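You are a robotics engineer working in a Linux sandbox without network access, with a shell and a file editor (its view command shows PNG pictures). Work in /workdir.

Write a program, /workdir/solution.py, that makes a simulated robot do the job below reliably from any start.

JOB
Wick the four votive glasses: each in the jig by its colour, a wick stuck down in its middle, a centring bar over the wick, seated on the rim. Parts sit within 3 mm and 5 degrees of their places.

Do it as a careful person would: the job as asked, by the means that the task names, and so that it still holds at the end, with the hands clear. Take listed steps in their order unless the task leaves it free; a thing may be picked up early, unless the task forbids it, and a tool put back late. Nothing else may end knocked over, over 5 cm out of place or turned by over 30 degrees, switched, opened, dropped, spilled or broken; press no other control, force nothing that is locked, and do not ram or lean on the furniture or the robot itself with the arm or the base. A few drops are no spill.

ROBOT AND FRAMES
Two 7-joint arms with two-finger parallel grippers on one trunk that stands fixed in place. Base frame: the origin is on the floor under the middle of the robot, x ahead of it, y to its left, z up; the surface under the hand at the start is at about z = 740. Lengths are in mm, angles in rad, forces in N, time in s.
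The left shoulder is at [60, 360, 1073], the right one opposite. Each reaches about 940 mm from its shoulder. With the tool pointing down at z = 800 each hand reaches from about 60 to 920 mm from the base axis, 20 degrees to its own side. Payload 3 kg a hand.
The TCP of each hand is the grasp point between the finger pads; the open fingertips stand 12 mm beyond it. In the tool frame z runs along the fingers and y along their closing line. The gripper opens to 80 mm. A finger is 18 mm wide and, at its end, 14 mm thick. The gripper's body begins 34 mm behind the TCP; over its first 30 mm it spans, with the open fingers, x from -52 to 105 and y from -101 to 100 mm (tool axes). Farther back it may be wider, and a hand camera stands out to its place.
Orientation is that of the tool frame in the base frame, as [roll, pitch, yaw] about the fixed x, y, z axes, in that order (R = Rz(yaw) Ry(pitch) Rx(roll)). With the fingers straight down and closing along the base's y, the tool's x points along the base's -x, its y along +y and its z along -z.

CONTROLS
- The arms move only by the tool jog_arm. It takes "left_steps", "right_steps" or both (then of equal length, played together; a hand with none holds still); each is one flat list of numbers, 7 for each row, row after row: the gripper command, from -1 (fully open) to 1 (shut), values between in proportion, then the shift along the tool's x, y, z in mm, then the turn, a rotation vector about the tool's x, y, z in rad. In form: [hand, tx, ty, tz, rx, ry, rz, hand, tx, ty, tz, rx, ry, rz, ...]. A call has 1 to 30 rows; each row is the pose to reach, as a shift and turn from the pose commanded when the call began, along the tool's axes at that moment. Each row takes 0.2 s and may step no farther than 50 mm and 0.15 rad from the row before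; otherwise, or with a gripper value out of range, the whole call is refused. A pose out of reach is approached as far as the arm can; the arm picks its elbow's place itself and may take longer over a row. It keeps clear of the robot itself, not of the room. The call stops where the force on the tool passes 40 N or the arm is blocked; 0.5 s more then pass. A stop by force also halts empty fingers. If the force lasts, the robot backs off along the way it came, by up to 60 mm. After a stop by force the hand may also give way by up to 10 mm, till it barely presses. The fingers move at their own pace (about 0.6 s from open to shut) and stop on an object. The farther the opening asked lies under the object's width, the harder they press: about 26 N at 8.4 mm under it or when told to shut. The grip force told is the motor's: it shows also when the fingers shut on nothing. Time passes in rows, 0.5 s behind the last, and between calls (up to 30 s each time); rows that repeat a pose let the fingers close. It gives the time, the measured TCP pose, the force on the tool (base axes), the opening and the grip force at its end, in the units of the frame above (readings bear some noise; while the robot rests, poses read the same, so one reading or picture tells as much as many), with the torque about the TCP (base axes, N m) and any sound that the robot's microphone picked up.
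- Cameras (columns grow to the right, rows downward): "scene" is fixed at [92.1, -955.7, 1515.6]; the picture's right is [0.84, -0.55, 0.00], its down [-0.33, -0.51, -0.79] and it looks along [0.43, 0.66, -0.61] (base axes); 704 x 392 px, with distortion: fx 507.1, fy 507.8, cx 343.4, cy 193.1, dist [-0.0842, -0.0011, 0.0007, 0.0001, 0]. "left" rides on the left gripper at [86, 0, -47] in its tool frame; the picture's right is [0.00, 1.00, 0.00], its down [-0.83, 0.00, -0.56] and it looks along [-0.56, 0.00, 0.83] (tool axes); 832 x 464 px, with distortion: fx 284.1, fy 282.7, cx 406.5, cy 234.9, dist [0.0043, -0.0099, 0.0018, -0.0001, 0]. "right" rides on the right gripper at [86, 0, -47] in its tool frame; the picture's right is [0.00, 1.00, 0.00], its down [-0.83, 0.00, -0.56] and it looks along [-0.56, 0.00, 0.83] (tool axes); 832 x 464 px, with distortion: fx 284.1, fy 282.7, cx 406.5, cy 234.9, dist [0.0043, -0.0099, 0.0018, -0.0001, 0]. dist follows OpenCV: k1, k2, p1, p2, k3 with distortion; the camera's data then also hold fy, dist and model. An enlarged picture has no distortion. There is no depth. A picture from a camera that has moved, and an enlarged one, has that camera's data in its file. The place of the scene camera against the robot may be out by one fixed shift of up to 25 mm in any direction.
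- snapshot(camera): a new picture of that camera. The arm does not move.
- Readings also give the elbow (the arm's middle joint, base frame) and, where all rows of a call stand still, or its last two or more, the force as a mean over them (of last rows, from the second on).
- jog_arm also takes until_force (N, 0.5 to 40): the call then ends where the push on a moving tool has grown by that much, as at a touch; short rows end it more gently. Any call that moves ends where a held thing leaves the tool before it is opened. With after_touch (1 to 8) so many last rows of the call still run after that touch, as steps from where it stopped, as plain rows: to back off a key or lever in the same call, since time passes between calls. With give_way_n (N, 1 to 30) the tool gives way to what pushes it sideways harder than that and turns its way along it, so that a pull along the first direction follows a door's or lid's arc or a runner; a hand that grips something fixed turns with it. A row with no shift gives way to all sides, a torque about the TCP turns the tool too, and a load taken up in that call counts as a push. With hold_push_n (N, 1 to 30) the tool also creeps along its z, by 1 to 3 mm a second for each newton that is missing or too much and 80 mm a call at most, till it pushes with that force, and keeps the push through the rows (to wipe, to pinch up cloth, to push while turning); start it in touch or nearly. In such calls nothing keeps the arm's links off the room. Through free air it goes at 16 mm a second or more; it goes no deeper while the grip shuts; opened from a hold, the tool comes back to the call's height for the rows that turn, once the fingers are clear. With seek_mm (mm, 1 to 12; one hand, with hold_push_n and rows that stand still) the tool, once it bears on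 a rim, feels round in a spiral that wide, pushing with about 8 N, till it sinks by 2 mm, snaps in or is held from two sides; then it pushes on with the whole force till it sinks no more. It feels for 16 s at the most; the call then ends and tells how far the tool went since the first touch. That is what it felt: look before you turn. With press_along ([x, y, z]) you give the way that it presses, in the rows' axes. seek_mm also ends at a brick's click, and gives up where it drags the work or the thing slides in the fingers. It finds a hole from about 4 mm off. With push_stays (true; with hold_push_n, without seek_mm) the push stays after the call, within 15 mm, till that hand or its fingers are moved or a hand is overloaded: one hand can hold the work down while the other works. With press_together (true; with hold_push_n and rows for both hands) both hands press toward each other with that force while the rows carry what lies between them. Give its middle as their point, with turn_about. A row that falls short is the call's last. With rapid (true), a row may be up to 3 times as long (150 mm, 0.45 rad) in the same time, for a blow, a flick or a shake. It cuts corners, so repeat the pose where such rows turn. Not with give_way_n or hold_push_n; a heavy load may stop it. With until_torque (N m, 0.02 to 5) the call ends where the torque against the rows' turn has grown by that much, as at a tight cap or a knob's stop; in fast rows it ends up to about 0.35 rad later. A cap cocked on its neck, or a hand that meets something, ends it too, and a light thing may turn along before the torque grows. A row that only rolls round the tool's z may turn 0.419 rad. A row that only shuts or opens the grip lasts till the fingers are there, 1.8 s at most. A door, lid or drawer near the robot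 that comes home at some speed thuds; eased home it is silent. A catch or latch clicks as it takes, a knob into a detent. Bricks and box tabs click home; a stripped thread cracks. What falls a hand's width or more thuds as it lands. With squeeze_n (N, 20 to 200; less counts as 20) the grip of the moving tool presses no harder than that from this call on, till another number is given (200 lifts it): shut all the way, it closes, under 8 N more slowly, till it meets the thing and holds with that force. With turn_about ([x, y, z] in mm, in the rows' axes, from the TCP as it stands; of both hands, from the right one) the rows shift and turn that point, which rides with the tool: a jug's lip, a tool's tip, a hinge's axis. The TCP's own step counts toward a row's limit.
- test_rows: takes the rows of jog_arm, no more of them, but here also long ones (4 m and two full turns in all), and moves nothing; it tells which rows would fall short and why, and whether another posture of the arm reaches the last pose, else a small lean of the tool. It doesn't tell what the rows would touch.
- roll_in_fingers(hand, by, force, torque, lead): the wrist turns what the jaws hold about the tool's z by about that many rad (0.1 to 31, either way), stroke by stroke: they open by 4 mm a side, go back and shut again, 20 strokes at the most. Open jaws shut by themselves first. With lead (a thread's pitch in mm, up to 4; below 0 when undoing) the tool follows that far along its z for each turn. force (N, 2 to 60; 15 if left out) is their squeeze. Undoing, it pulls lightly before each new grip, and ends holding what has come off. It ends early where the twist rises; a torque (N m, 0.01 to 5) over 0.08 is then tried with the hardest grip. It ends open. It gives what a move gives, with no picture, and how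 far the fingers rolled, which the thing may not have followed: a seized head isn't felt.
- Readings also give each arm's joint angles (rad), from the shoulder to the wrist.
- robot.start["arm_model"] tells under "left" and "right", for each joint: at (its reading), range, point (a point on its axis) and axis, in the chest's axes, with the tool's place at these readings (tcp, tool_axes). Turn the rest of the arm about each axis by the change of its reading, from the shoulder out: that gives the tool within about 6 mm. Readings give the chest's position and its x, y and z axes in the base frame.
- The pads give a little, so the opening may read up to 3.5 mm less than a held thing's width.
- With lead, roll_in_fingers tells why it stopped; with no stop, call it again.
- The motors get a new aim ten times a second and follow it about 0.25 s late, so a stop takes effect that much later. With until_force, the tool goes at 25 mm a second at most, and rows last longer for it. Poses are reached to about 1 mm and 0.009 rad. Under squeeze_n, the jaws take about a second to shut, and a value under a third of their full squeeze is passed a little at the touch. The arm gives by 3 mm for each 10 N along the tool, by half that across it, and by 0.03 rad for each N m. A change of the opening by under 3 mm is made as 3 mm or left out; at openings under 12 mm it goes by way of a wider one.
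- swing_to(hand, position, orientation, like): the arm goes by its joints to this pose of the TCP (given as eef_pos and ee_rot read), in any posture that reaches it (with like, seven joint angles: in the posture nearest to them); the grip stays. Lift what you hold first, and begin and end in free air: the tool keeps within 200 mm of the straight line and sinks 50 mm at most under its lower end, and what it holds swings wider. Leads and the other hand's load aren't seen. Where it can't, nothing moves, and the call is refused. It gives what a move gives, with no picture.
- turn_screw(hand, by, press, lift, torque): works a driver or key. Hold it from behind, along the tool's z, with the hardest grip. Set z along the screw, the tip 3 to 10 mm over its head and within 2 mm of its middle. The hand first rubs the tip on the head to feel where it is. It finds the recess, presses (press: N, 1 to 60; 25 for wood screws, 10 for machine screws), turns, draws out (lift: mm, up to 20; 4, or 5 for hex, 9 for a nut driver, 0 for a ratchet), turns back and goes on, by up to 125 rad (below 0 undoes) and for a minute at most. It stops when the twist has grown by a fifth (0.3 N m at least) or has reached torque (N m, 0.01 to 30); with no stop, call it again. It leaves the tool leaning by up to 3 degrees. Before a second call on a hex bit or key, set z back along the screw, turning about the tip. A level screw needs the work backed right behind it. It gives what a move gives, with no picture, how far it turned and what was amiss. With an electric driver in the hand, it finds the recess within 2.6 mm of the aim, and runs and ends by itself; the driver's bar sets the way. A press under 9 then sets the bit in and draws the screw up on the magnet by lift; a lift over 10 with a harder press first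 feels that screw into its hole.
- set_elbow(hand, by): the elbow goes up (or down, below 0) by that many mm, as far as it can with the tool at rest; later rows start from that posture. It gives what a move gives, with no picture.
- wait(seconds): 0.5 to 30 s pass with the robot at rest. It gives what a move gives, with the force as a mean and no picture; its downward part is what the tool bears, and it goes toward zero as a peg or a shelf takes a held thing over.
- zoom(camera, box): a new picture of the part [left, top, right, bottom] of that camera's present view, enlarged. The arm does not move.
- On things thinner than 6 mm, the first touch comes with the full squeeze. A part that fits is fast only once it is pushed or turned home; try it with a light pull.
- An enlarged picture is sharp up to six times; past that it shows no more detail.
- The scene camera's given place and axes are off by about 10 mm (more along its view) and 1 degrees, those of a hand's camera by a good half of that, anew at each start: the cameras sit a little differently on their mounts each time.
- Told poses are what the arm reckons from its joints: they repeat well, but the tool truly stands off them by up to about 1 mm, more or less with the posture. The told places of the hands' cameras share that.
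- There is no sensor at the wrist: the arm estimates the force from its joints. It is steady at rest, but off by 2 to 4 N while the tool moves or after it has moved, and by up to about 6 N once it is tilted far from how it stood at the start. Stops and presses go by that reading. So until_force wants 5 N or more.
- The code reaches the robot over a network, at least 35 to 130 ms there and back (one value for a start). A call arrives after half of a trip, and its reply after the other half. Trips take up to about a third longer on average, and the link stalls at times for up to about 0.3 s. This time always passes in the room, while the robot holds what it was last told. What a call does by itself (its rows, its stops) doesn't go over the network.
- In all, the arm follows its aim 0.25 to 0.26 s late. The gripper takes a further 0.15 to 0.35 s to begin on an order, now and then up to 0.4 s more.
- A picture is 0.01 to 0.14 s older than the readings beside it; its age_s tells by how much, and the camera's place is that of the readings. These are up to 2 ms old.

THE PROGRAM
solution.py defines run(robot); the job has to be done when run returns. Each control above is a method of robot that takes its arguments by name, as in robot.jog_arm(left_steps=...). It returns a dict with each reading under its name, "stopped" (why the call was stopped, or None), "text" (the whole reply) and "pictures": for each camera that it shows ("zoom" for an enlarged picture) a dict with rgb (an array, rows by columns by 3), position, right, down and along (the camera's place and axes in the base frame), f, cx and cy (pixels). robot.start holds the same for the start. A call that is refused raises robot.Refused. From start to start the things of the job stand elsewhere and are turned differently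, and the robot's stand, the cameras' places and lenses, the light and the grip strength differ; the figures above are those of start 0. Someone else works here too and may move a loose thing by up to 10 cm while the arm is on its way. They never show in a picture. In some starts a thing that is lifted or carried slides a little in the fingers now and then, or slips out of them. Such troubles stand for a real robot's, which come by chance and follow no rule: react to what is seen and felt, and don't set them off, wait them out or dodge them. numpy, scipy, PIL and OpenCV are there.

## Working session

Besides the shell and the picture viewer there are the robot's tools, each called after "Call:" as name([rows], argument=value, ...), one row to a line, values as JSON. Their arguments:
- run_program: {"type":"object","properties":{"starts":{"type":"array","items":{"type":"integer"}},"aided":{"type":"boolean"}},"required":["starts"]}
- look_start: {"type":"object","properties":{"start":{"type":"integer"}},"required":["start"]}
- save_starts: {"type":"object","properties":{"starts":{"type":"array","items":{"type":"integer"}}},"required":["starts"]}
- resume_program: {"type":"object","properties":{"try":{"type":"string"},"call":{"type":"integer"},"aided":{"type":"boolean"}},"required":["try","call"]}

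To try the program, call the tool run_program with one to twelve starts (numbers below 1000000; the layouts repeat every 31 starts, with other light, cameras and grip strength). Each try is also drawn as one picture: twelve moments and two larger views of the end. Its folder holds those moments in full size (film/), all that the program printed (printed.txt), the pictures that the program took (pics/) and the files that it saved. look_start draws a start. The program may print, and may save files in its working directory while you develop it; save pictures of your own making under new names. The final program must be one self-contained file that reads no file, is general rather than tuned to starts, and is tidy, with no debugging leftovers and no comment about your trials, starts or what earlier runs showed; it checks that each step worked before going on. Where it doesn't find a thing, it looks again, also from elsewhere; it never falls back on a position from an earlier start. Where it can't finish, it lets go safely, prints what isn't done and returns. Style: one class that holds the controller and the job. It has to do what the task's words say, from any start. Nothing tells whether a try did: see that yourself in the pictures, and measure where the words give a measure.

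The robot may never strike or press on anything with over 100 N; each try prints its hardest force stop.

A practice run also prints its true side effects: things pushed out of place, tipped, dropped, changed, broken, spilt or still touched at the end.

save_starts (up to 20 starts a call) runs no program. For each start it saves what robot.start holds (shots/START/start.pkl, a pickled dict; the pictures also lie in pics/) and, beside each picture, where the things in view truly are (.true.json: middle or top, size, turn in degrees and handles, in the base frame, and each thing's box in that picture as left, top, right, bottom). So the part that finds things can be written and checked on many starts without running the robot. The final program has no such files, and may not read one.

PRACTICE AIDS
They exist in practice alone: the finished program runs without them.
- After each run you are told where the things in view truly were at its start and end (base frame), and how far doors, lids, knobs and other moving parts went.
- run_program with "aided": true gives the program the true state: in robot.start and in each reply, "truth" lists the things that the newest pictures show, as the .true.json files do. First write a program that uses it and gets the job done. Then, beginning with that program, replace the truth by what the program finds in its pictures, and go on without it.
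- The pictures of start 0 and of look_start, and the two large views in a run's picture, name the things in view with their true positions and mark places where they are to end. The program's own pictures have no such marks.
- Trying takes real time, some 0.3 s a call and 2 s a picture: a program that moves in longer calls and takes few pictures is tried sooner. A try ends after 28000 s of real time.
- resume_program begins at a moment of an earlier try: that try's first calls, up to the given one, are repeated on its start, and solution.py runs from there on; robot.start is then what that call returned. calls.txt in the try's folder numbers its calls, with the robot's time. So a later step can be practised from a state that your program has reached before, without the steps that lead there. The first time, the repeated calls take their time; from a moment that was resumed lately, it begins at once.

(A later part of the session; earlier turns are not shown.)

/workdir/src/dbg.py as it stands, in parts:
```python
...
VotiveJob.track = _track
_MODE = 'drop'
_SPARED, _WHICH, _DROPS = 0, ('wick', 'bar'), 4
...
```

Call:
run_program(starts=[461,462,463,464,465,466,467,468,469,470,477,483], aided=true)

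```text
start 461: the program ran to its end; ended at 307 s after 171 calls; force stops 0; side effects: none; picture: runs/035_start461/film.png
truly, at the start (base frame, mm): green votive glass middle [890.0, 46.0, 771.0], turned 38.0 degrees; votive wick middle [686.0, -585.0, 790.0], turned -83.0 degrees; centring bar middle [443.0, -499.0, 748.0], turned -57.0 degrees; pink votive glass middle [539.0, -40.0, 771.0], turned -11.0 degrees; votive wick middle [740.0, -578.0, 790.0], turned -83.0 degrees; centring bar middle [637.0, -722.0, 748.0], turned -123.0 degrees; blue votive glass middle [678.0, 70.0, 771.0], turned 27.0 degrees; votive wick middle [793.0, -572.0, 790.0], turned -83.0 degrees; centring bar middle [623.0, -620.0, 748.0], turned -96.0 degrees; yellow votive glass middle [659.0, -47.0, 771.0], turned -167.0 degrees; votive wick middle [847.0, -565.0, 790.0], turned -83.0 degrees; centring bar middle [686.0, -816.0, 748.0], turned -35.0 degrees
truly, at the end (base frame, mm): green votive glass middle [621.0, -177.0, 779.0], turned 9.0 degrees; votive wick middle [686.0, -585.0, 790.0], turned -83.0 degrees; centring bar middle [443.0, -499.0, 748.0], turned -57.0 degrees; pink votive glass middle [621.0, -261.0, 779.0], turned -25.0 degrees; votive wick middle [740.0, -578.0, 790.0], turned -83.0 degrees; centring bar middle [637.0, -722.0, 748.0], turned -123.0 degrees; blue votive glass middle [621.0, -346.0, 779.0], turned 1.0 degrees; votive wick middle [793.0, -572.0, 790.0], turned -83.0 degrees; centring bar middle [623.0, -620.0, 748.0], turned -96.0 degrees; yellow votive glass middle [621.0, -429.0, 779.0], turned -159.0 degrees; votive wick middle [847.0, -565.0, 790.0], turned -83.0 degrees; centring bar middle [686.0, -816.0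, 748.0], turned -35.0 degrees; leaflet middle [898.0, -246.0, 873.0], turned -90.0 degrees; release board middle [766.0, -575.0, 742.0], turned -83.0 degrees
Trying again: dropped pink.
Trying again: dropped yellow.
Trying again: dropped blue.
Trying again: dropped green.
Not done: yellow wick stuck down, yellow bar on the rim, blue wick stuck down, blue bar on the rim, pink wick stuck down, pink bar on the rim, green wick stuck down, green bar on the rim.

start 462: the program ran to its end; ended at 329 s after 182 calls; force stops 0; side effects: none; picture: runs/035_start462/film.png
truly, at the start (base frame, mm): green votive glass middle [671.0, 211.0, 771.0], turned -166.0 degrees; votive wick middle [609.0, -354.0, 790.0], turned -73.0 degrees; centring bar middle [523.0, -401.0, 748.0], turned 132.0 degrees; pink votive glass middle [437.0, 106.0, 771.0], turned 53.0 degrees; votive wick middle [660.0, -338.0, 790.0], turned -73.0 degrees; centring bar middle [645.0, -511.0, 748.0], turned -99.0 degrees; blue votive glass middle [480.0, 271.0, 771.0], turned -116.0 degrees; votive wick middle [712.0, -322.0, 790.0], turned -73.0 degrees; centring bar middle [777.0, -510.0, 748.0], turned -98.0 degrees; yellow votive glass middle [738.0, -45.0, 771.0], turned -2.0 degrees; votive wick middle [764.0, -306.0, 790.0], turned -73.0 degrees; centring bar middle [825.0, -382.0, 748.0], turned 90.0 degrees; release board middle [685.0, -330.0, 742.0], turned -73.0 degrees; leaflet middle [949.0, -76.0, 873.0], turned -87.0 degrees
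truly, at the end (base frame, mm): green votive glass middle [620.0, 23.0, 779.0], turned 100.0 degrees; votive wick middle [609.0, -354.0, 790.0], turned -73.0 degrees; centring bar middle [523.0, -401.0, 748.0], turned 132.0 degrees; pink votive glass middle [620.0, -61.0, 779.0], turned 34.0 degrees; votive wick middle [660.0, -338.0, 790.0], turned -73.0 degrees; centring bar middle [645.0, -511.0, 748.0], turned -99.0 degrees; blue votive glass middle [620.0, -146.0, 779.0], turned -161.0 degrees; votive wick middle [712.0, -322.0, 790.0], turned -73.0 degrees; centring bar middle [777.0, -510.0, 748.0], turned -98.0 degrees; yellow votive glass middle [620.0, -229.0, 779.0], turned 8.0 degrees; votive wick middle [764.0, -306.0, 790.0], turned -73.0 degrees; centring bar middle [825.0, -382.0, 748.0], turned 90.0 degrees; release board middle [685.0, -330.0, 742.0], turned -73.0 degrees; leaflet middle [949.0, -76.0, 873.0], turned -87.0 degrees
Trying again: dropped pink.
Trying again: dropped blue.
Trying again: dropped green.
Trying again: dropped yellow.
Not done: yellow wick stuck down, yellow bar on the rim, blue wick stuck down, blue bar on the rim, pink wick stuck down, pink bar on the rim, green wick stuck down, green bar on the rim.

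start 463: the program ran to its end; ended at 377 s after 205 calls; force stops 0; side effects: none; picture: runs/035_start463/film.png
truly, at the start (base frame, mm): green votive glass middle [762.0, 144.0, 771.0], turned -155.0 degrees; votive wick middle [630.0, -401.0, 790.0], turned -96.0 degrees; centring bar middle [592.0, -503.0, 748.0], turned 31.0 degrees; pink votive glass middle [498.0, -19.0, 771.0], turned -55.0 degrees; votive wick middle [684.0, -407.0, 790.0], turned -96.0 degrees; centring bar middle [668.0, -566.0, 748.0], turned -69.0 degrees; blue votive glass middle [763.0, 243.0, 771.0], turned -86.0 degrees; votive wick middle [738.0, -412.0, 790.0], turned -96.0 degrees; centring bar middle [859.0, -483.0, 748.0], turned -77.0 degrees; yellow votive glass middle [769.0, 41.0, 771.0], turned 2.0 degrees; votive wick middle [791.0, -418.0, 790.0], turned -96.0 degrees; centring bar middle [780.0, -638.0, 748.0], turned -14.0 degrees; release board middle [710.0, -409.0, 742.0], turned -96.0 degrees
truly, at the end (base frame, mm): green votive glass middle [671.0, -27.0, 779.0], turned -166.0 degrees; votive wick middle [630.0, -401.0, 790.0], turned -96.0 degrees; centring bar middle [592.0, -503.0, 748.0], turned 31.0 degrees; pink votive glass middle [669.0, -111.0, 779.0], turned -51.0 degrees; votive wick middle [684.0, -407.0, 790.0], turned -96.0 degrees; centring bar middle [668.0, -566.0, 748.0], turned -69.0 degrees; blue votive glass middle [671.0, -195.0, 779.0], turned -136.0 degrees; votive wick middle [738.0, -412.0, 790.0], turned -96.0 degrees; centring bar middle [859.0, -483.0, 748.0], turned -77.0 degrees; yellow votive glass middle [670.0, -279.0, 779.0], turned 2.0 degrees; votive wick middle [791.0, -418.0, 790.0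], turned -96.0 degrees; centring bar middle [780.0, -638.0, 748.0], turned -14.0 degrees; release board middle [710.0, -409.0, 742.0], turned -96.0 degrees; leaflet middle [991.0, -165.0, 873.0], turned -84.0 degrees
Trying again: dropped pink.
Trying again: dropped green.
Trying again: dropped blue.
Trying again: dropped yellow.
Not done: yellow wick stuck down, yellow bar on the rim, blue wick stuck down, blue bar on the rim, pink wick stuck down, pink bar on the rim, green wick stuck down, green bar on the rim.

start 464: the program ran to its end; ended at 315 s after 175 calls; force stops 0; side effects: none; picture: runs/035_start464/film.png
truly, at the start (base frame, mm): green votive glass middle [695.0, 102.0, 771.0], turned 136.0 degrees; votive wick middle [696.0, -468.0, 790.0], turned -84.0 degrees; centring bar middle [574.0, -455.0, 748.0], turned 170.0 degrees; pink votive glass middle [432.0, -113.0, 771.0], turned 112.0 degrees; votive wick middle [750.0, -463.0, 790.0], turned -84.0 degrees; centring bar middle [533.0, -603.0, 748.0], turned -82.0 degrees; blue votive glass middle [594.0, 189.0, 771.0], turned -131.0 degrees; votive wick middle [803.0, -457.0, 790.0], turned -84.0 degrees; centring bar middle [630.0, -548.0, 748.0], turned -92.0 degrees; yellow votive glass middle [705.0, -54.0, 771.0], turned 77.0 degrees; votive wick middle [857.0, -451.0, 790.0], turned -84.0 degrees; centring bar middle [720.0, -583.0, 748.0], turned 174.0 degrees; leaflet middle [908.0, -151.0, 873.0], turned -74.0 degrees
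truly, at the end (base frame, mm): green votive glass middle [621.0, -77.0, 779.0], turned 110.0 degrees; votive wick middle [696.0, -468.0, 790.0], turned -84.0 degrees; centring bar middle [574.0, -455.0, 748.0], turned 170.0 degrees; pink votive glass middle [620.0, -161.0, 779.0], turned 117.0 degrees; votive wick middle [750.0, -463.0, 790.0], turned -84.0 degrees; centring bar middle [533.0, -603.0, 748.0], turned -82.0 degrees; blue votive glass middle [620.0, -245.0, 779.0], turned 169.0 degrees; votive wick middle [803.0, -457.0, 790.0], turned -84.0 degrees; centring bar middle [630.0, -548.0, 748.0], turned -92.0 degrees; yellow votive glass middle [620.0, -329.0, 779.0], turned 57.0 degrees; votive wick middle [857.0, -451.0, 790.0], turned -84.0 degrees; centring bar middle [720.0, -583.0, 748.0], turned 174.0 degrees; release board middle [776.0, -460.0, 742.0], turned -84.0 degrees; leaflet middle [908.0, -151.0, 873.0], turned -74.0 degrees
Trying again: dropped pink.
Trying again: dropped green.
Trying again: dropped yellow.
Trying again: dropped blue.
Not done: yellow wick stuck down, yellow bar on the rim, blue wick stuck down, blue bar on the rim, pink wick stuck down, pink bar on the rim, green wick stuck down, green bar on the rim.

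start 465: the program ran to its end; ended at 393 s after 208 calls; force stops 0; side effects: none; picture: runs/035_start465/film.png
truly, at the start (base frame, mm): green votive glass middle [735.0, 197.0, 771.0], turned 124.0 degrees; votive wick middle [611.0, -497.0, 790.0], turned -85.0 degrees; centring bar middle [513.0, -551.0, 748.0], turned 163.0 degrees; pink votive glass middle [381.0, -34.0, 771.0], turned 179.0 degrees; votive wick middle [665.0, -492.0, 790.0], turned -85.0 degrees; centring bar middle [606.0, -615.0, 748.0], turned 128.0 degrees; blue votive glass middle [500.0, 79.0, 771.0], turned 16.0 degrees; votive wick middle [718.0, -488.0, 790.0], turned -85.0 degrees; centring bar middle [782.0, -607.0, 748.0], turned -122.0 degrees; yellow votive glass middle [757.0, 45.0, 771.0], turned 43.0 degrees; votive wick middle [772.0, -483.0, 790.0], turned -85.0 degrees; centring bar middle [782.0, -680.0, 748.0], turned -159.0 degrees; leaflet middle [927.0, -329.0, 873.0], turned -92.0 degrees; release board middle [691.0, -490.0, 742.0], turned -85.0 degrees
truly, at the end (base frame, mm): green votive glass middle [621.0, -127.0, 779.0], turned 67.0 degrees; votive wick middle [611.0, -497.0, 790.0], turned -85.0 degrees; centring bar middle [513.0, -551.0, 748.0], turned 163.0 degrees; pink votive glass middle [621.0, -211.0, 779.0], turned 148.0 degrees; votive wick middle [665.0, -492.0, 790.0], turned -85.0 degrees; centring bar middle [606.0, -615.0, 748.0], turned 128.0 degrees; blue votive glass middle [620.0, -296.0, 779.0], turned -19.0 degrees; votive wick middle [718.0, -488.0, 790.0], turned -85.0 degrees; centring bar middle [782.0, -607.0, 748.0], turned -122.0 degrees; yellow votive glass middle [621.0, -379.0, 779.0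], turned 33.0 degrees; votive wick middle [772.0, -483.0, 790.0], turned -85.0 degrees; centring bar middle [782.0, -680.0, 748.0], turned -159.0 degrees; release board middle [691.0, -490.0, 742.0], turned -85.0 degrees; leaflet middle [927.0, -329.0, 873.0], turned -92.0 degrees
Trying again: dropped pink.
Trying again: dropped blue.
Trying again: dropped green.
Trying again: a glass slipped out of the fingers.
Trying again: dropped yellow.
Not done: yellow wick stuck down, yellow bar on the rim, blue wick stuck down, blue bar on the rim, pink wick stuck down, pink bar on the rim, green wick stuck down, green bar on the rim.

start 466: the program ran to its end; ended at 354 s after 197 calls; force stops 0; side effects: none; picture: runs/035_start466/film.png
truly, at the start (base frame, mm): green votive glass middle [549.0, 232.0, 771.0], turned 51.0 degrees; votive wick middle [579.0, -472.0, 790.0], turned -73.0 degrees; centring bar middle [679.0, -700.0, 748.0], turned 73.0 degrees; pink votive glass middle [525.0, 29.0, 771.0], turned -106.0 degrees; votive wick middle [631.0, -456.0, 790.0], turned -73.0 degrees; centring bar middle [643.0, -613.0, 748.0], turned -57.0 degrees; blue votive glass middle [524.0, 129.0, 771.0], turned 72.0 degrees; votive wick middle [682.0, -440.0, 790.0], turned -73.0 degrees; centring bar middle [820.0, -518.0, 748.0], turned -74.0 degrees; yellow votive glass middle [697.0, 75.0, 771.0], turned 55.0 degrees; votive wick middle [734.0, -425.0, 790.0], turned -73.0 degrees; centring bar middle [764.0, -648.0, 748.0], turned 71.0 degrees; leaflet middle [912.0, -118.0, 873.0], turned -103.0 degrees
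truly, at the end (base frame, mm): green votive glass middle [621.0, -77.0, 779.0], turned 23.0 degrees; votive wick middle [579.0, -472.0, 790.0], turned -73.0 degrees; centring bar middle [679.0, -700.0, 748.0], turned 73.0 degrees; pink votive glass middle [621.0, -161.0, 779.0], turned -129.0 degrees; votive wick middle [631.0, -456.0, 790.0], turned -73.0 degrees; centring bar middle [643.0, -613.0, 748.0], turned -57.0 degrees; blue votive glass middle [620.0, -245.0, 779.0], turned -15.0 degrees; votive wick middle [682.0, -440.0, 790.0], turned -73.0 degrees; centring bar middle [820.0, -518.0, 748.0], turned -74.0 degrees; yellow votive glass middle [621.0, -329.0, 779.0], turned 71.0 degrees; votive wick middle [734.0, -425.0, 790.0], turned -73.0 degrees; centring bar middle [764.0, -648.0, 748.0], turned 71.0 degrees; release board middle [656.0, -448.0, 742.0], turned -73.0 degrees; leaflet middle [912.0, -118.0, 873.0], turned -103.0 degrees
Trying again: dropped pink.
Trying again: dropped green.
Trying again: dropped yellow.
Trying again: dropped blue.
Not done: yellow wick stuck down, yellow bar on the rim, blue wick stuck down, blue bar on the rim, pink wick stuck down, pink bar on the rim, green wick stuck down, green bar on the rim.

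start 467: the program ran to its end; ended at 337 s after 186 calls; force stops 0; side effects: none; picture: runs/035_start467/film.png
truly, at the start (base frame, mm): green votive glass middle [775.0, 129.0, 771.0], turned -121.0 degrees; votive wick middle [502.0, -450.0, 790.0], turned -119.0 degrees; centring bar middle [445.0, -645.0, 748.0], turned -92.0 degrees; pink votive glass middle [508.0, -106.0, 771.0], turned 47.0 degrees; votive wick middle [549.0, -476.0, 790.0], turned -119.0 degrees; centring bar middle [628.0, -637.0, 748.0], turned -12.0 degrees; blue votive glass middle [524.0, 2.0, 771.0], turned 166.0 degrees; votive wick middle [596.0, -503.0, 790.0], turned -119.0 degrees; centring bar middle [707.0, -647.0, 748.0], turned -92.0 degrees; yellow votive glass middle [756.0, -54.0, 771.0], turned 69.0 degrees; votive wick middle [643.0, -529.0, 790.0], turned -119.0 degrees; centring bar middle [790.0, -563.0, 748.0], turned -166.0 degrees; release board middle [571.0, -489.0, 742.0], turned -119.0 degrees; leaflet middle [932.0, -297.0, 873.0], turned -83.0 degrees
truly, at the end (base frame, mm): green votive glass middle [620.0, -126.0, 779.0], turned -139.0 degrees; votive wick middle [502.0, -450.0, 790.0], turned -119.0 degrees; centring bar middle [445.0, -645.0, 748.0], turned -92.0 degrees; pink votive glass middle [620.0, -210.0, 779.0], turned -174.0 degrees; votive wick middle [549.0, -476.0, 790.0], turned -119.0 degrees; centring bar middle [628.0, -637.0, 748.0], turned -12.0 degrees; blue votive glass middle [620.0, -295.0, 779.0], turned 143.0 degrees; votive wick middle [596.0, -503.0, 790.0], turned -119.0 degrees; centring bar middle [707.0, -647.0, 748.0], turned -92.0 degrees; yellow votive glass middle [620.0,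 -378.0, 779.0], turned 86.0 degrees; votive wick middle [643.0, -529.0, 790.0], turned -119.0 degrees; leaflet middle [932.0, -297.0, 873.0], turned -83.0 degrees; release board middle [571.0, -489.0, 742.0], turned -119.0 degrees
Trying again: dropped pink.
Trying again: dropped blue.
Trying again: dropped yellow.
Trying again: dropped green.
Not done: yellow wick stuck down, yellow bar on the rim, blue wick stuck down, blue bar on the rim, pink wick stuck down, pink bar on the rim, green wick stuck down, green bar on the rim.

start 468: the program ran to its end; ended at 399 s after 222 calls; force stops 0; side effects: none; picture: runs/035_start468/film.png
truly, at the start (base frame, mm): green votive glass middle [652.0, 290.0, 771.0], turned 54.0 degrees; votive wick middle [539.0, -403.0, 790.0], turned -91.0 degrees; centring bar middle [563.0, -485.0, 748.0], turned 151.0 degrees; pink votive glass middle [547.0, 53.0, 771.0], turned -77.0 degrees; votive wick middle [593.0, -404.0, 790.0], turned -91.0 degrees; centring bar middle [615.0, -575.0, 748.0], turned -86.0 degrees; blue votive glass middle [569.0, 196.0, 771.0], turned 178.0 degrees; votive wick middle [647.0, -404.0, 790.0], turned -91.0 degrees; centring bar middle [664.0, -529.0, 748.0], turned 105.0 degrees; yellow votive glass middle [710.0, 166.0, 771.0], turned -66.0 degrees; votive wick middle [701.0, -405.0, 790.0], turned -91.0 degrees; centring bar middle [779.0, -490.0, 748.0], turned -169.0 degrees; release board middle [619.0, -404.0, 742.0], turned -91.0 degrees; leaflet middle [951.0, -94.0, 873.0], turned -92.0 degrees
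truly, at the end (base frame, mm): green votive glass middle [670.0, -26.0, 779.0], turned 24.0 degrees; votive wick middle [539.0, -403.0, 790.0], turned -91.0 degrees; centring bar middle [563.0, -485.0, 748.0], turned 151.0 degrees; pink votive glass middle [670.0, -111.0, 779.0], turned -94.0 degrees; votive wick middle [593.0, -404.0, 790.0], turned -91.0 degrees; centring bar middle [615.0, -575.0, 748.0], turned -86.0 degrees; blue votive glass middle [671.0, -195.0, 779.0], turned 127.0 degrees; votive wick middle [647.0, -404.0, 790.0], turned -91.0 degrees; centring bar middle [664.0, -529.0, 748.0], turned 105.0 degrees; yellow votive glass middle [671.0, -279.0, 779.0], turned -110.0 degrees; votive wick middle [701.0, -405.0, 790.0], turned -91.0 degrees; centring bar middle [779.0, -490.0, 748.0], turned -169.0 degrees; release board middle [619.0, -404.0, 742.0], turned -91.0 degrees; leaflet middle [951.0, -94.0, 873.0], turned -92.0 degrees
Trying again: a glass is no longer where it was seen.
Trying again: dropped pink.
Trying again: dropped green.
Trying again: a glass is no longer where it was seen.
Trying again: dropped blue.
Trying again: dropped yellow.
Not done: yellow wick stuck down, yellow bar on the rim, blue wick stuck down, blue bar on the rim, pink wick stuck down, pink bar on the rim, green wick stuck down, green bar on the rim.

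start 469: the program ran to its end; ended at 338 s after 179 calls; force stops 0; side effects: none; picture: runs/035_start469/film.png
truly, at the start (base frame, mm): green votive glass middle [705.0, 183.0, 771.0], turned 27.0 degrees; votive wick middle [754.0, -333.0, 790.0], turned -98.0 degrees; centring bar middle [511.0, -403.0, 748.0], turned 114.0 degrees; pink votive glass middle [545.0, 61.0, 771.0], turned -148.0 degrees; votive wick middle [808.0, -340.0, 790.0], turned -98.0 degrees; centring bar middle [603.0, -446.0, 748.0], turned -83.0 degrees; blue votive glass middle [457.0, 201.0, 771.0], turned 112.0 degrees; votive wick middle [861.0, -348.0, 790.0], turned -98.0 degrees; centring bar middle [645.0, -410.0, 748.0], turned -86.0 degrees; yellow votive glass middle [826.0, -7.0, 771.0], turned -165.0 degrees; votive wick middle [915.0, -355.0, 790.0], turned -98.0 degrees; centring bar middle [792.0, -459.0, 748.0], turned -108.0 degrees; release board middle [833.0, -344.0, 742.0], turned -98.0 degrees; leaflet middle [972.0, -16.0, 873.0], turned -90.0 degrees
truly, at the end (base frame, mm): green votive glass middle [670.0, -26.0, 779.0], turned 6.0 degrees; votive wick middle [754.0, -333.0, 790.0], turned -98.0 degrees; centring bar middle [511.0, -403.0, 748.0], turned 114.0 degrees; pink votive glass middle [670.0, -111.0, 779.0], turned -163.0 degrees; votive wick middle [808.0, -340.0, 790.0], turned -98.0 degrees; centring bar middle [603.0, -446.0, 748.0], turned -83.0 degrees; blue votive glass middle [671.0, -195.0, 779.0], turned 3.0 degrees; votive wick middle [861.0, -348.0, 790.0], turned -98.0 degrees; centring bar middle [645.0, -410.0, 748.0], turned -86.0 degrees; yellow votive glass middle [670.0, -280.0, 779.0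], turned -153.0 degrees; votive wick middle [915.0, -355.0, 790.0], turned -98.0 degrees; centring bar middle [792.0, -459.0, 748.0], turned -108.0 degrees; release board middle [833.0, -344.0, 742.0], turned -98.0 degrees; leaflet middle [972.0, -16.0, 873.0], turned -90.0 degrees
Trying again: dropped pink.
Trying again: dropped blue.
Trying again: dropped green.
Trying again: dropped yellow.
Not done: yellow wick stuck down, yellow bar on the rim, blue wick stuck down, blue bar on the rim, pink wick stuck down, pink bar on the rim, green wick stuck down, green bar on the rim.

start 470: the program ran to its end; ended at 401 s after 222 calls; force stops 0; side effects: none; picture: runs/035_start470/film.png
truly, at the start (base frame, mm): green votive glass middle [866.0, 156.0, 771.0], turned 119.0 degrees; votive wick middle [563.0, -418.0, 790.0], turned -83.0 degrees; centring bar middle [534.0, -477.0, 748.0], turned 94.0 degrees; pink votive glass middle [571.0, 137.0, 771.0], turned 102.0 degrees; votive wick middle [616.0, -411.0, 790.0], turned -83.0 degrees; centring bar middle [578.0, -571.0, 748.0], turned -61.0 degrees; blue votive glass middle [455.0, 189.0, 771.0], turned -90.0 degrees; votive wick middle [670.0, -404.0, 790.0], turned -83.0 degrees; centring bar middle [745.0, -463.0, 748.0], turned 21.0 degrees; yellow votive glass middle [687.0, 136.0, 771.0], turned -131.0 degrees; votive wick middle [723.0, -398.0, 790.0], turned -83.0 degrees; centring bar middle [824.0, -548.0, 748.0], turned 56.0 degrees; leaflet middle [864.0, -129.0, 873.0], turned -86.0 degrees; release board middle [642.0, -408.0, 742.0], turned -83.0 degrees
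truly, at the end (base frame, mm): green votive glass middle [621.0, -27.0, 779.0], turned 100.0 degrees; votive wick middle [563.0, -418.0, 790.0], turned -83.0 degrees; centring bar middle [534.0, -477.0, 748.0], turned 94.0 degrees; pink votive glass middle [621.0, -111.0, 779.0], turned 88.0 degrees; votive wick middle [616.0, -411.0, 790.0], turned -83.0 degrees; centring bar middle [578.0, -571.0, 748.0], turned -61.0 degrees; blue votive glass middle [621.0, -195.0, 779.0], turned 173.0 degrees; votive wick middle [670.0, -404.0, 790.0], turned -83.0 degrees; centring bar middle [745.0, -463.0, 748.0], turned 21.0 degrees; yellow votive glass middle [621.0, -279.0, 779.0], turned 167.0 degrees; votive wick middle [723.0, -398.0, 790.0], turned -83.0 degrees; centring bar middle [824.0, -548.0, 748.0], turned 56.0 degrees; leaflet middle [864.0, -129.0, 873.0], turned -86.0 degrees; release board middle [642.0, -408.0, 742.0], turned -83.0 degrees
Trying again: dropped pink.
Trying again: dropped blue.
Trying again: a glass slipped out of the fingers.
Trying again: dropped yellow.
Trying again: dropped green.
Not done: yellow wick stuck down, yellow bar on the rim, blue wick stuck down, blue bar on the rim, pink wick stuck down, pink bar on the rim, green wick stuck down, green bar on the rim.

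start 477: the program ran to its end; ended at 373 s after 205 calls; force stops 0; side effects: none; picture: runs/035_start477/film.png
truly, at the start (base frame, mm): green votive glass middle [631.0, 218.0, 771.0], turned -119.0 degrees; votive wick middle [586.0, -340.0, 790.0], turned -101.0 degrees; centring bar middle [611.0, -553.0, 748.0], turned -77.0 degrees; pink votive glass middle [444.0, 213.0, 771.0], turned -38.0 degrees; votive wick middle [639.0, -350.0, 790.0], turned -101.0 degrees; centring bar middle [674.0, -486.0, 748.0], turned 47.0 degrees; blue votive glass middle [789.0, 311.0, 771.0], turned 165.0 degrees; votive wick middle [692.0, -360.0, 790.0], turned -101.0 degrees; centring bar middle [746.0, -517.0, 748.0], turned -116.0 degrees; yellow votive glass middle [805.0, 105.0, 771.0], turned 65.0 degrees; votive wick middle [745.0, -370.0, 790.0], turned -101.0 degrees; centring bar middle [898.0, -533.0, 748.0], turned -167.0 degrees; release board middle [665.0, -355.0, 742.0], turned -101.0 degrees
truly, at the end (base frame, mm): green votive glass middle [671.0, 23.0, 779.0], turned -172.0 degrees; votive wick middle [586.0, -340.0, 790.0], turned -101.0 degrees; centring bar middle [611.0, -553.0, 748.0], turned -77.0 degrees; pink votive glass middle [670.0, -62.0, 779.0], turned -63.0 degrees; votive wick middle [639.0, -350.0, 790.0], turned -101.0 degrees; centring bar middle [674.0, -486.0, 748.0], turned 47.0 degrees; blue votive glass middle [669.0, -145.0, 779.0], turned 164.0 degrees; votive wick middle [692.0, -360.0, 790.0], turned -101.0 degrees; centring bar middle [746.0, -517.0, 748.0], turned -116.0 degrees; yellow votive glass middle [671.0, -229.0, 779.0], turned 13.0 degrees; votive wick middle [745.0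, -370.0, 790.0], turned -101.0 degrees; centring bar middle [898.0, -533.0, 748.0], turned -167.0 degrees; release board middle [665.0, -355.0, 742.0], turned -101.0 degrees; leaflet middle [956.0, -193.0, 873.0], turned -89.0 degrees
Trying again: dropped pink.
Trying again: dropped green.
Trying again: dropped blue.
Trying again: dropped yellow.
Not done: yellow wick stuck down, yellow bar on the rim, blue wick stuck down, blue bar on the rim, pink wick stuck down, pink bar on the rim, green wick stuck down, green bar on the rim.

start 483: the program ran to its end; ended at 337 s after 185 calls; force stops 0; side effects: none; picture: runs/035_start483/film.png
truly, at the start (base frame, mm): green votive glass middle [768.0, 107.0, 771.0], turned 43.0 degrees; votive wick middle [723.0, -437.0, 790.0], turned -105.0 degrees; centring bar middle [561.0, -638.0, 748.0], turned -4.0 degrees; pink votive glass middle [470.0, 59.0, 771.0], turned 171.0 degrees; votive wick middle [775.0, -451.0, 790.0], turned -105.0 degrees; centring bar middle [589.0, -560.0, 748.0], turned -109.0 degrees; blue votive glass middle [645.0, 199.0, 771.0], turned 170.0 degrees; votive wick middle [827.0, -465.0, 790.0], turned -105.0 degrees; centring bar middle [621.0, -458.0, 748.0], turned -81.0 degrees; yellow votive glass middle [788.0, -41.0, 771.0], turned 95.0 degrees; votive wick middle [879.0, -480.0, 790.0], turned -105.0 degrees; centring bar middle [821.0, -702.0, 748.0], turned -28.0 degrees; leaflet middle [964.0, -126.0, 873.0], turned -89.0 degrees; release board middle [800.0, -458.0, 742.0], turned -105.0 degrees
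truly, at the end (base frame, mm): green votive glass middle [670.0, -77.0, 779.0], turned 36.0 degrees; votive wick middle [723.0, -437.0, 790.0], turned -105.0 degrees; centring bar middle [561.0, -638.0, 748.0], turned -4.0 degrees; pink votive glass middle [671.0, -161.0, 779.0], turned 139.0 degrees; votive wick middle [775.0, -451.0, 790.0], turned -105.0 degrees; centring bar middle [589.0, -560.0, 748.0], turned -109.0 degrees; blue votive glass middle [671.0, -245.0, 779.0], turned 117.0 degrees; votive wick middle [827.0, -465.0, 790.0], turned -105.0 degrees; centring bar middle [621.0, -458.0, 748.0], turned -81.0 degrees; yellow votive glass middle [671.0, -329.0, 779.0], turned 115.0 degrees; votive wick middle [879.0, -480.0, 790.0], turned -105.0 degrees; centring bar middle [821.0, -702.0, 748.0], turned -28.0 degrees; release board middle [800.0, -458.0, 742.0], turned -105.0 degrees; leaflet middle [964.0, -126.0, 873.0], turned -89.0 degrees
Trying again: dropped pink.
Trying again: dropped green.
Trying again: dropped blue.
Trying again: dropped yellow.
Not done: yellow wick stuck down, yellow bar on the rim, blue wick stuck down, blue bar on the rim, pink wick stuck down, pink bar on the rim, green wick stuck down, green bar on the rim.
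```

```bash
cd /workdir; grep -h "STRAY" runs/035_*/log.txt | grep -v "tilt 0" | cut -c1-200; grep -h MSG runs/035_*/log.txt | sed 's/.*MSG//' | cut -c1-110 | sort | uniq -c | sort -rn | head; grep -B3 -A1 "SETBACK pick" runs/035_start468/log.txt | sed 's/ q \[[^]]*\]//' | cut -c1-200; grep STRAY runs/035_start468/log.txt | cut -c1-200; sed -i "s/^_MODE = 'drop'/_MODE = 'dry'/" src/dbg.py; ./build.sh
```

```text
[122 216.6s r371] STRAY green [116, 119, 122] (array([670.98, 157.55, 767.57]), 'tilt 91') true ([671.0, 156.0, 767.0], 90) cpu 10.8
[100 178.3s r300] STRAY green [94, 97, 100] (array([664.05, -37.71, 782.9 ]), 'tilt 62') true ([665.0, -38.0, 783.0], 62) cpu 10.0
[146 275.4s r428] STRAY green [138, 143, 146] (array([612.93,   0.92, 768.77]), 'tilt 90') true ([615.0, 0.0, 767.0], 90) cpu 10.2
[63 103.1s r194] STRAY pink [57, 60, 63] (array([463.46, -84.96, 768.23]), 'tilt 91') true ([465.0, -85.0, 767.0], 90) cpu 11.3
[61 100.7s r169] STRAY pink [55, 58, 61] (array([ 490.1 , -218.91,  766.52]), 'tilt 90') true ([493.0, -219.0, 767.0], 90) cpu 11.3
[193 342.6s r495] STRAY green [187, 190, 193] (array([692.64,  61.48, 766.75]), 'tilt 89') true ([691.0, 62.0, 767.0], 90) cpu 9.7
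[62 103.6s r186] STRAY pink [56, 59, 62] (array([ 524.14, -128.25,  766.44]), 'tilt 90') true ([524.0, -127.0, 767.0], 90) cpu 11.6
      2  stopped in row 8 (right hand): it sank and bears again, or is held from two sides; the commanded pose is now 
      1  stopped in row 8 (left hand): the held thing left the tool; the commanded pose is now the measured one
      1  stopped in row 7 (right hand): the held thing left the tool; the commanded pose is now the measured one
      1  stopped in row 6 (right hand): the held thing left the tool; the commanded pose is now the measured one
[49 81.7s r144]   jog left 6  [491.6, 163.7, 913.8] F [-0.4, 1.1, 0.0] w 72.0 0.0
[50 83.5s r145]   jog left 6  [546.7, 52.8, 836.6] F [-1.1, 0.7, -1.3] w 72.0 0.1
[51 83.5s r146]  fit as_seen glass x [ -0.77 -11.55] p [545.71  41.12 740.  ] tilt 0.0 yaw 0.0 sup 0.04 ERR [ 88.71 -34.88   0.  ] truetilt 0
[51 83.5s r146] SETBACK pick a glass is no longer where it was seen
[51 83.5s r146] > recover a glass is no longer where it was seen
--
[115 207.8s r358] > pick left greenglass[650.66 290.14 739.14]
[116 209.6s r359]   jog left 4  [650.5, 290.2, 834.9] F [-0.8, 0.8, -1.6] w 72.0 0.0
[117 209.6s r361]  fit as_seen glass x [1.53 0.1 ] p [652.19 290.24 739.14] tilt 0.0 yaw 0.0 sup 0.46 ERR [ 0.19  0.24 -0.86] truetilt 0
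[117 209.6s r361] SETBACK pick a glass is no longer where it was seen
[117 209.6s r361] > recover a glass is no longer where it was seen
[61 97.1s r176] STRAY pink [55, 58, 61] (array([455.96,  76.2 , 770.6 ]), 'tilt 0') true ([457.0, 76.0, 771.0], 0) cpu 10.9
[83 140.0s r259] STRAY pink [77, 80, 83] (array([566.36, -63.1 , 770.12]), 'tilt 0') true ([566.0, -63.0, 771.0], 0) cpu 10.6
[111 193.4s r344] STRAY green [105, 108, 111] (array([650.66, 290.14, 770.14]), 'tilt 0') true ([652.0, 290.0, 771.0], 0) cpu 10.5
[127 223.3s r389] STRAY green [121, 124, 127] (array([650.79, 289.7 , 770.57]), 'tilt 0') true ([652.0, 290.0, 771.0], 0) cpu 10.3
[159 278.8s r467] STRAY blue [153, 156, 159] (array([560.62, 159.67, 770.58]), 'tilt 0') true ([561.0, 159.0, 771.0], 0) cpu 10.0
[206 363.9s r572] STRAY yellow [200, 203, 206] (array([561.57,  61.03, 770.82]), 'tilt 0') true ([562.0, 61.0, 771.0], 0) cpu 10.1
```

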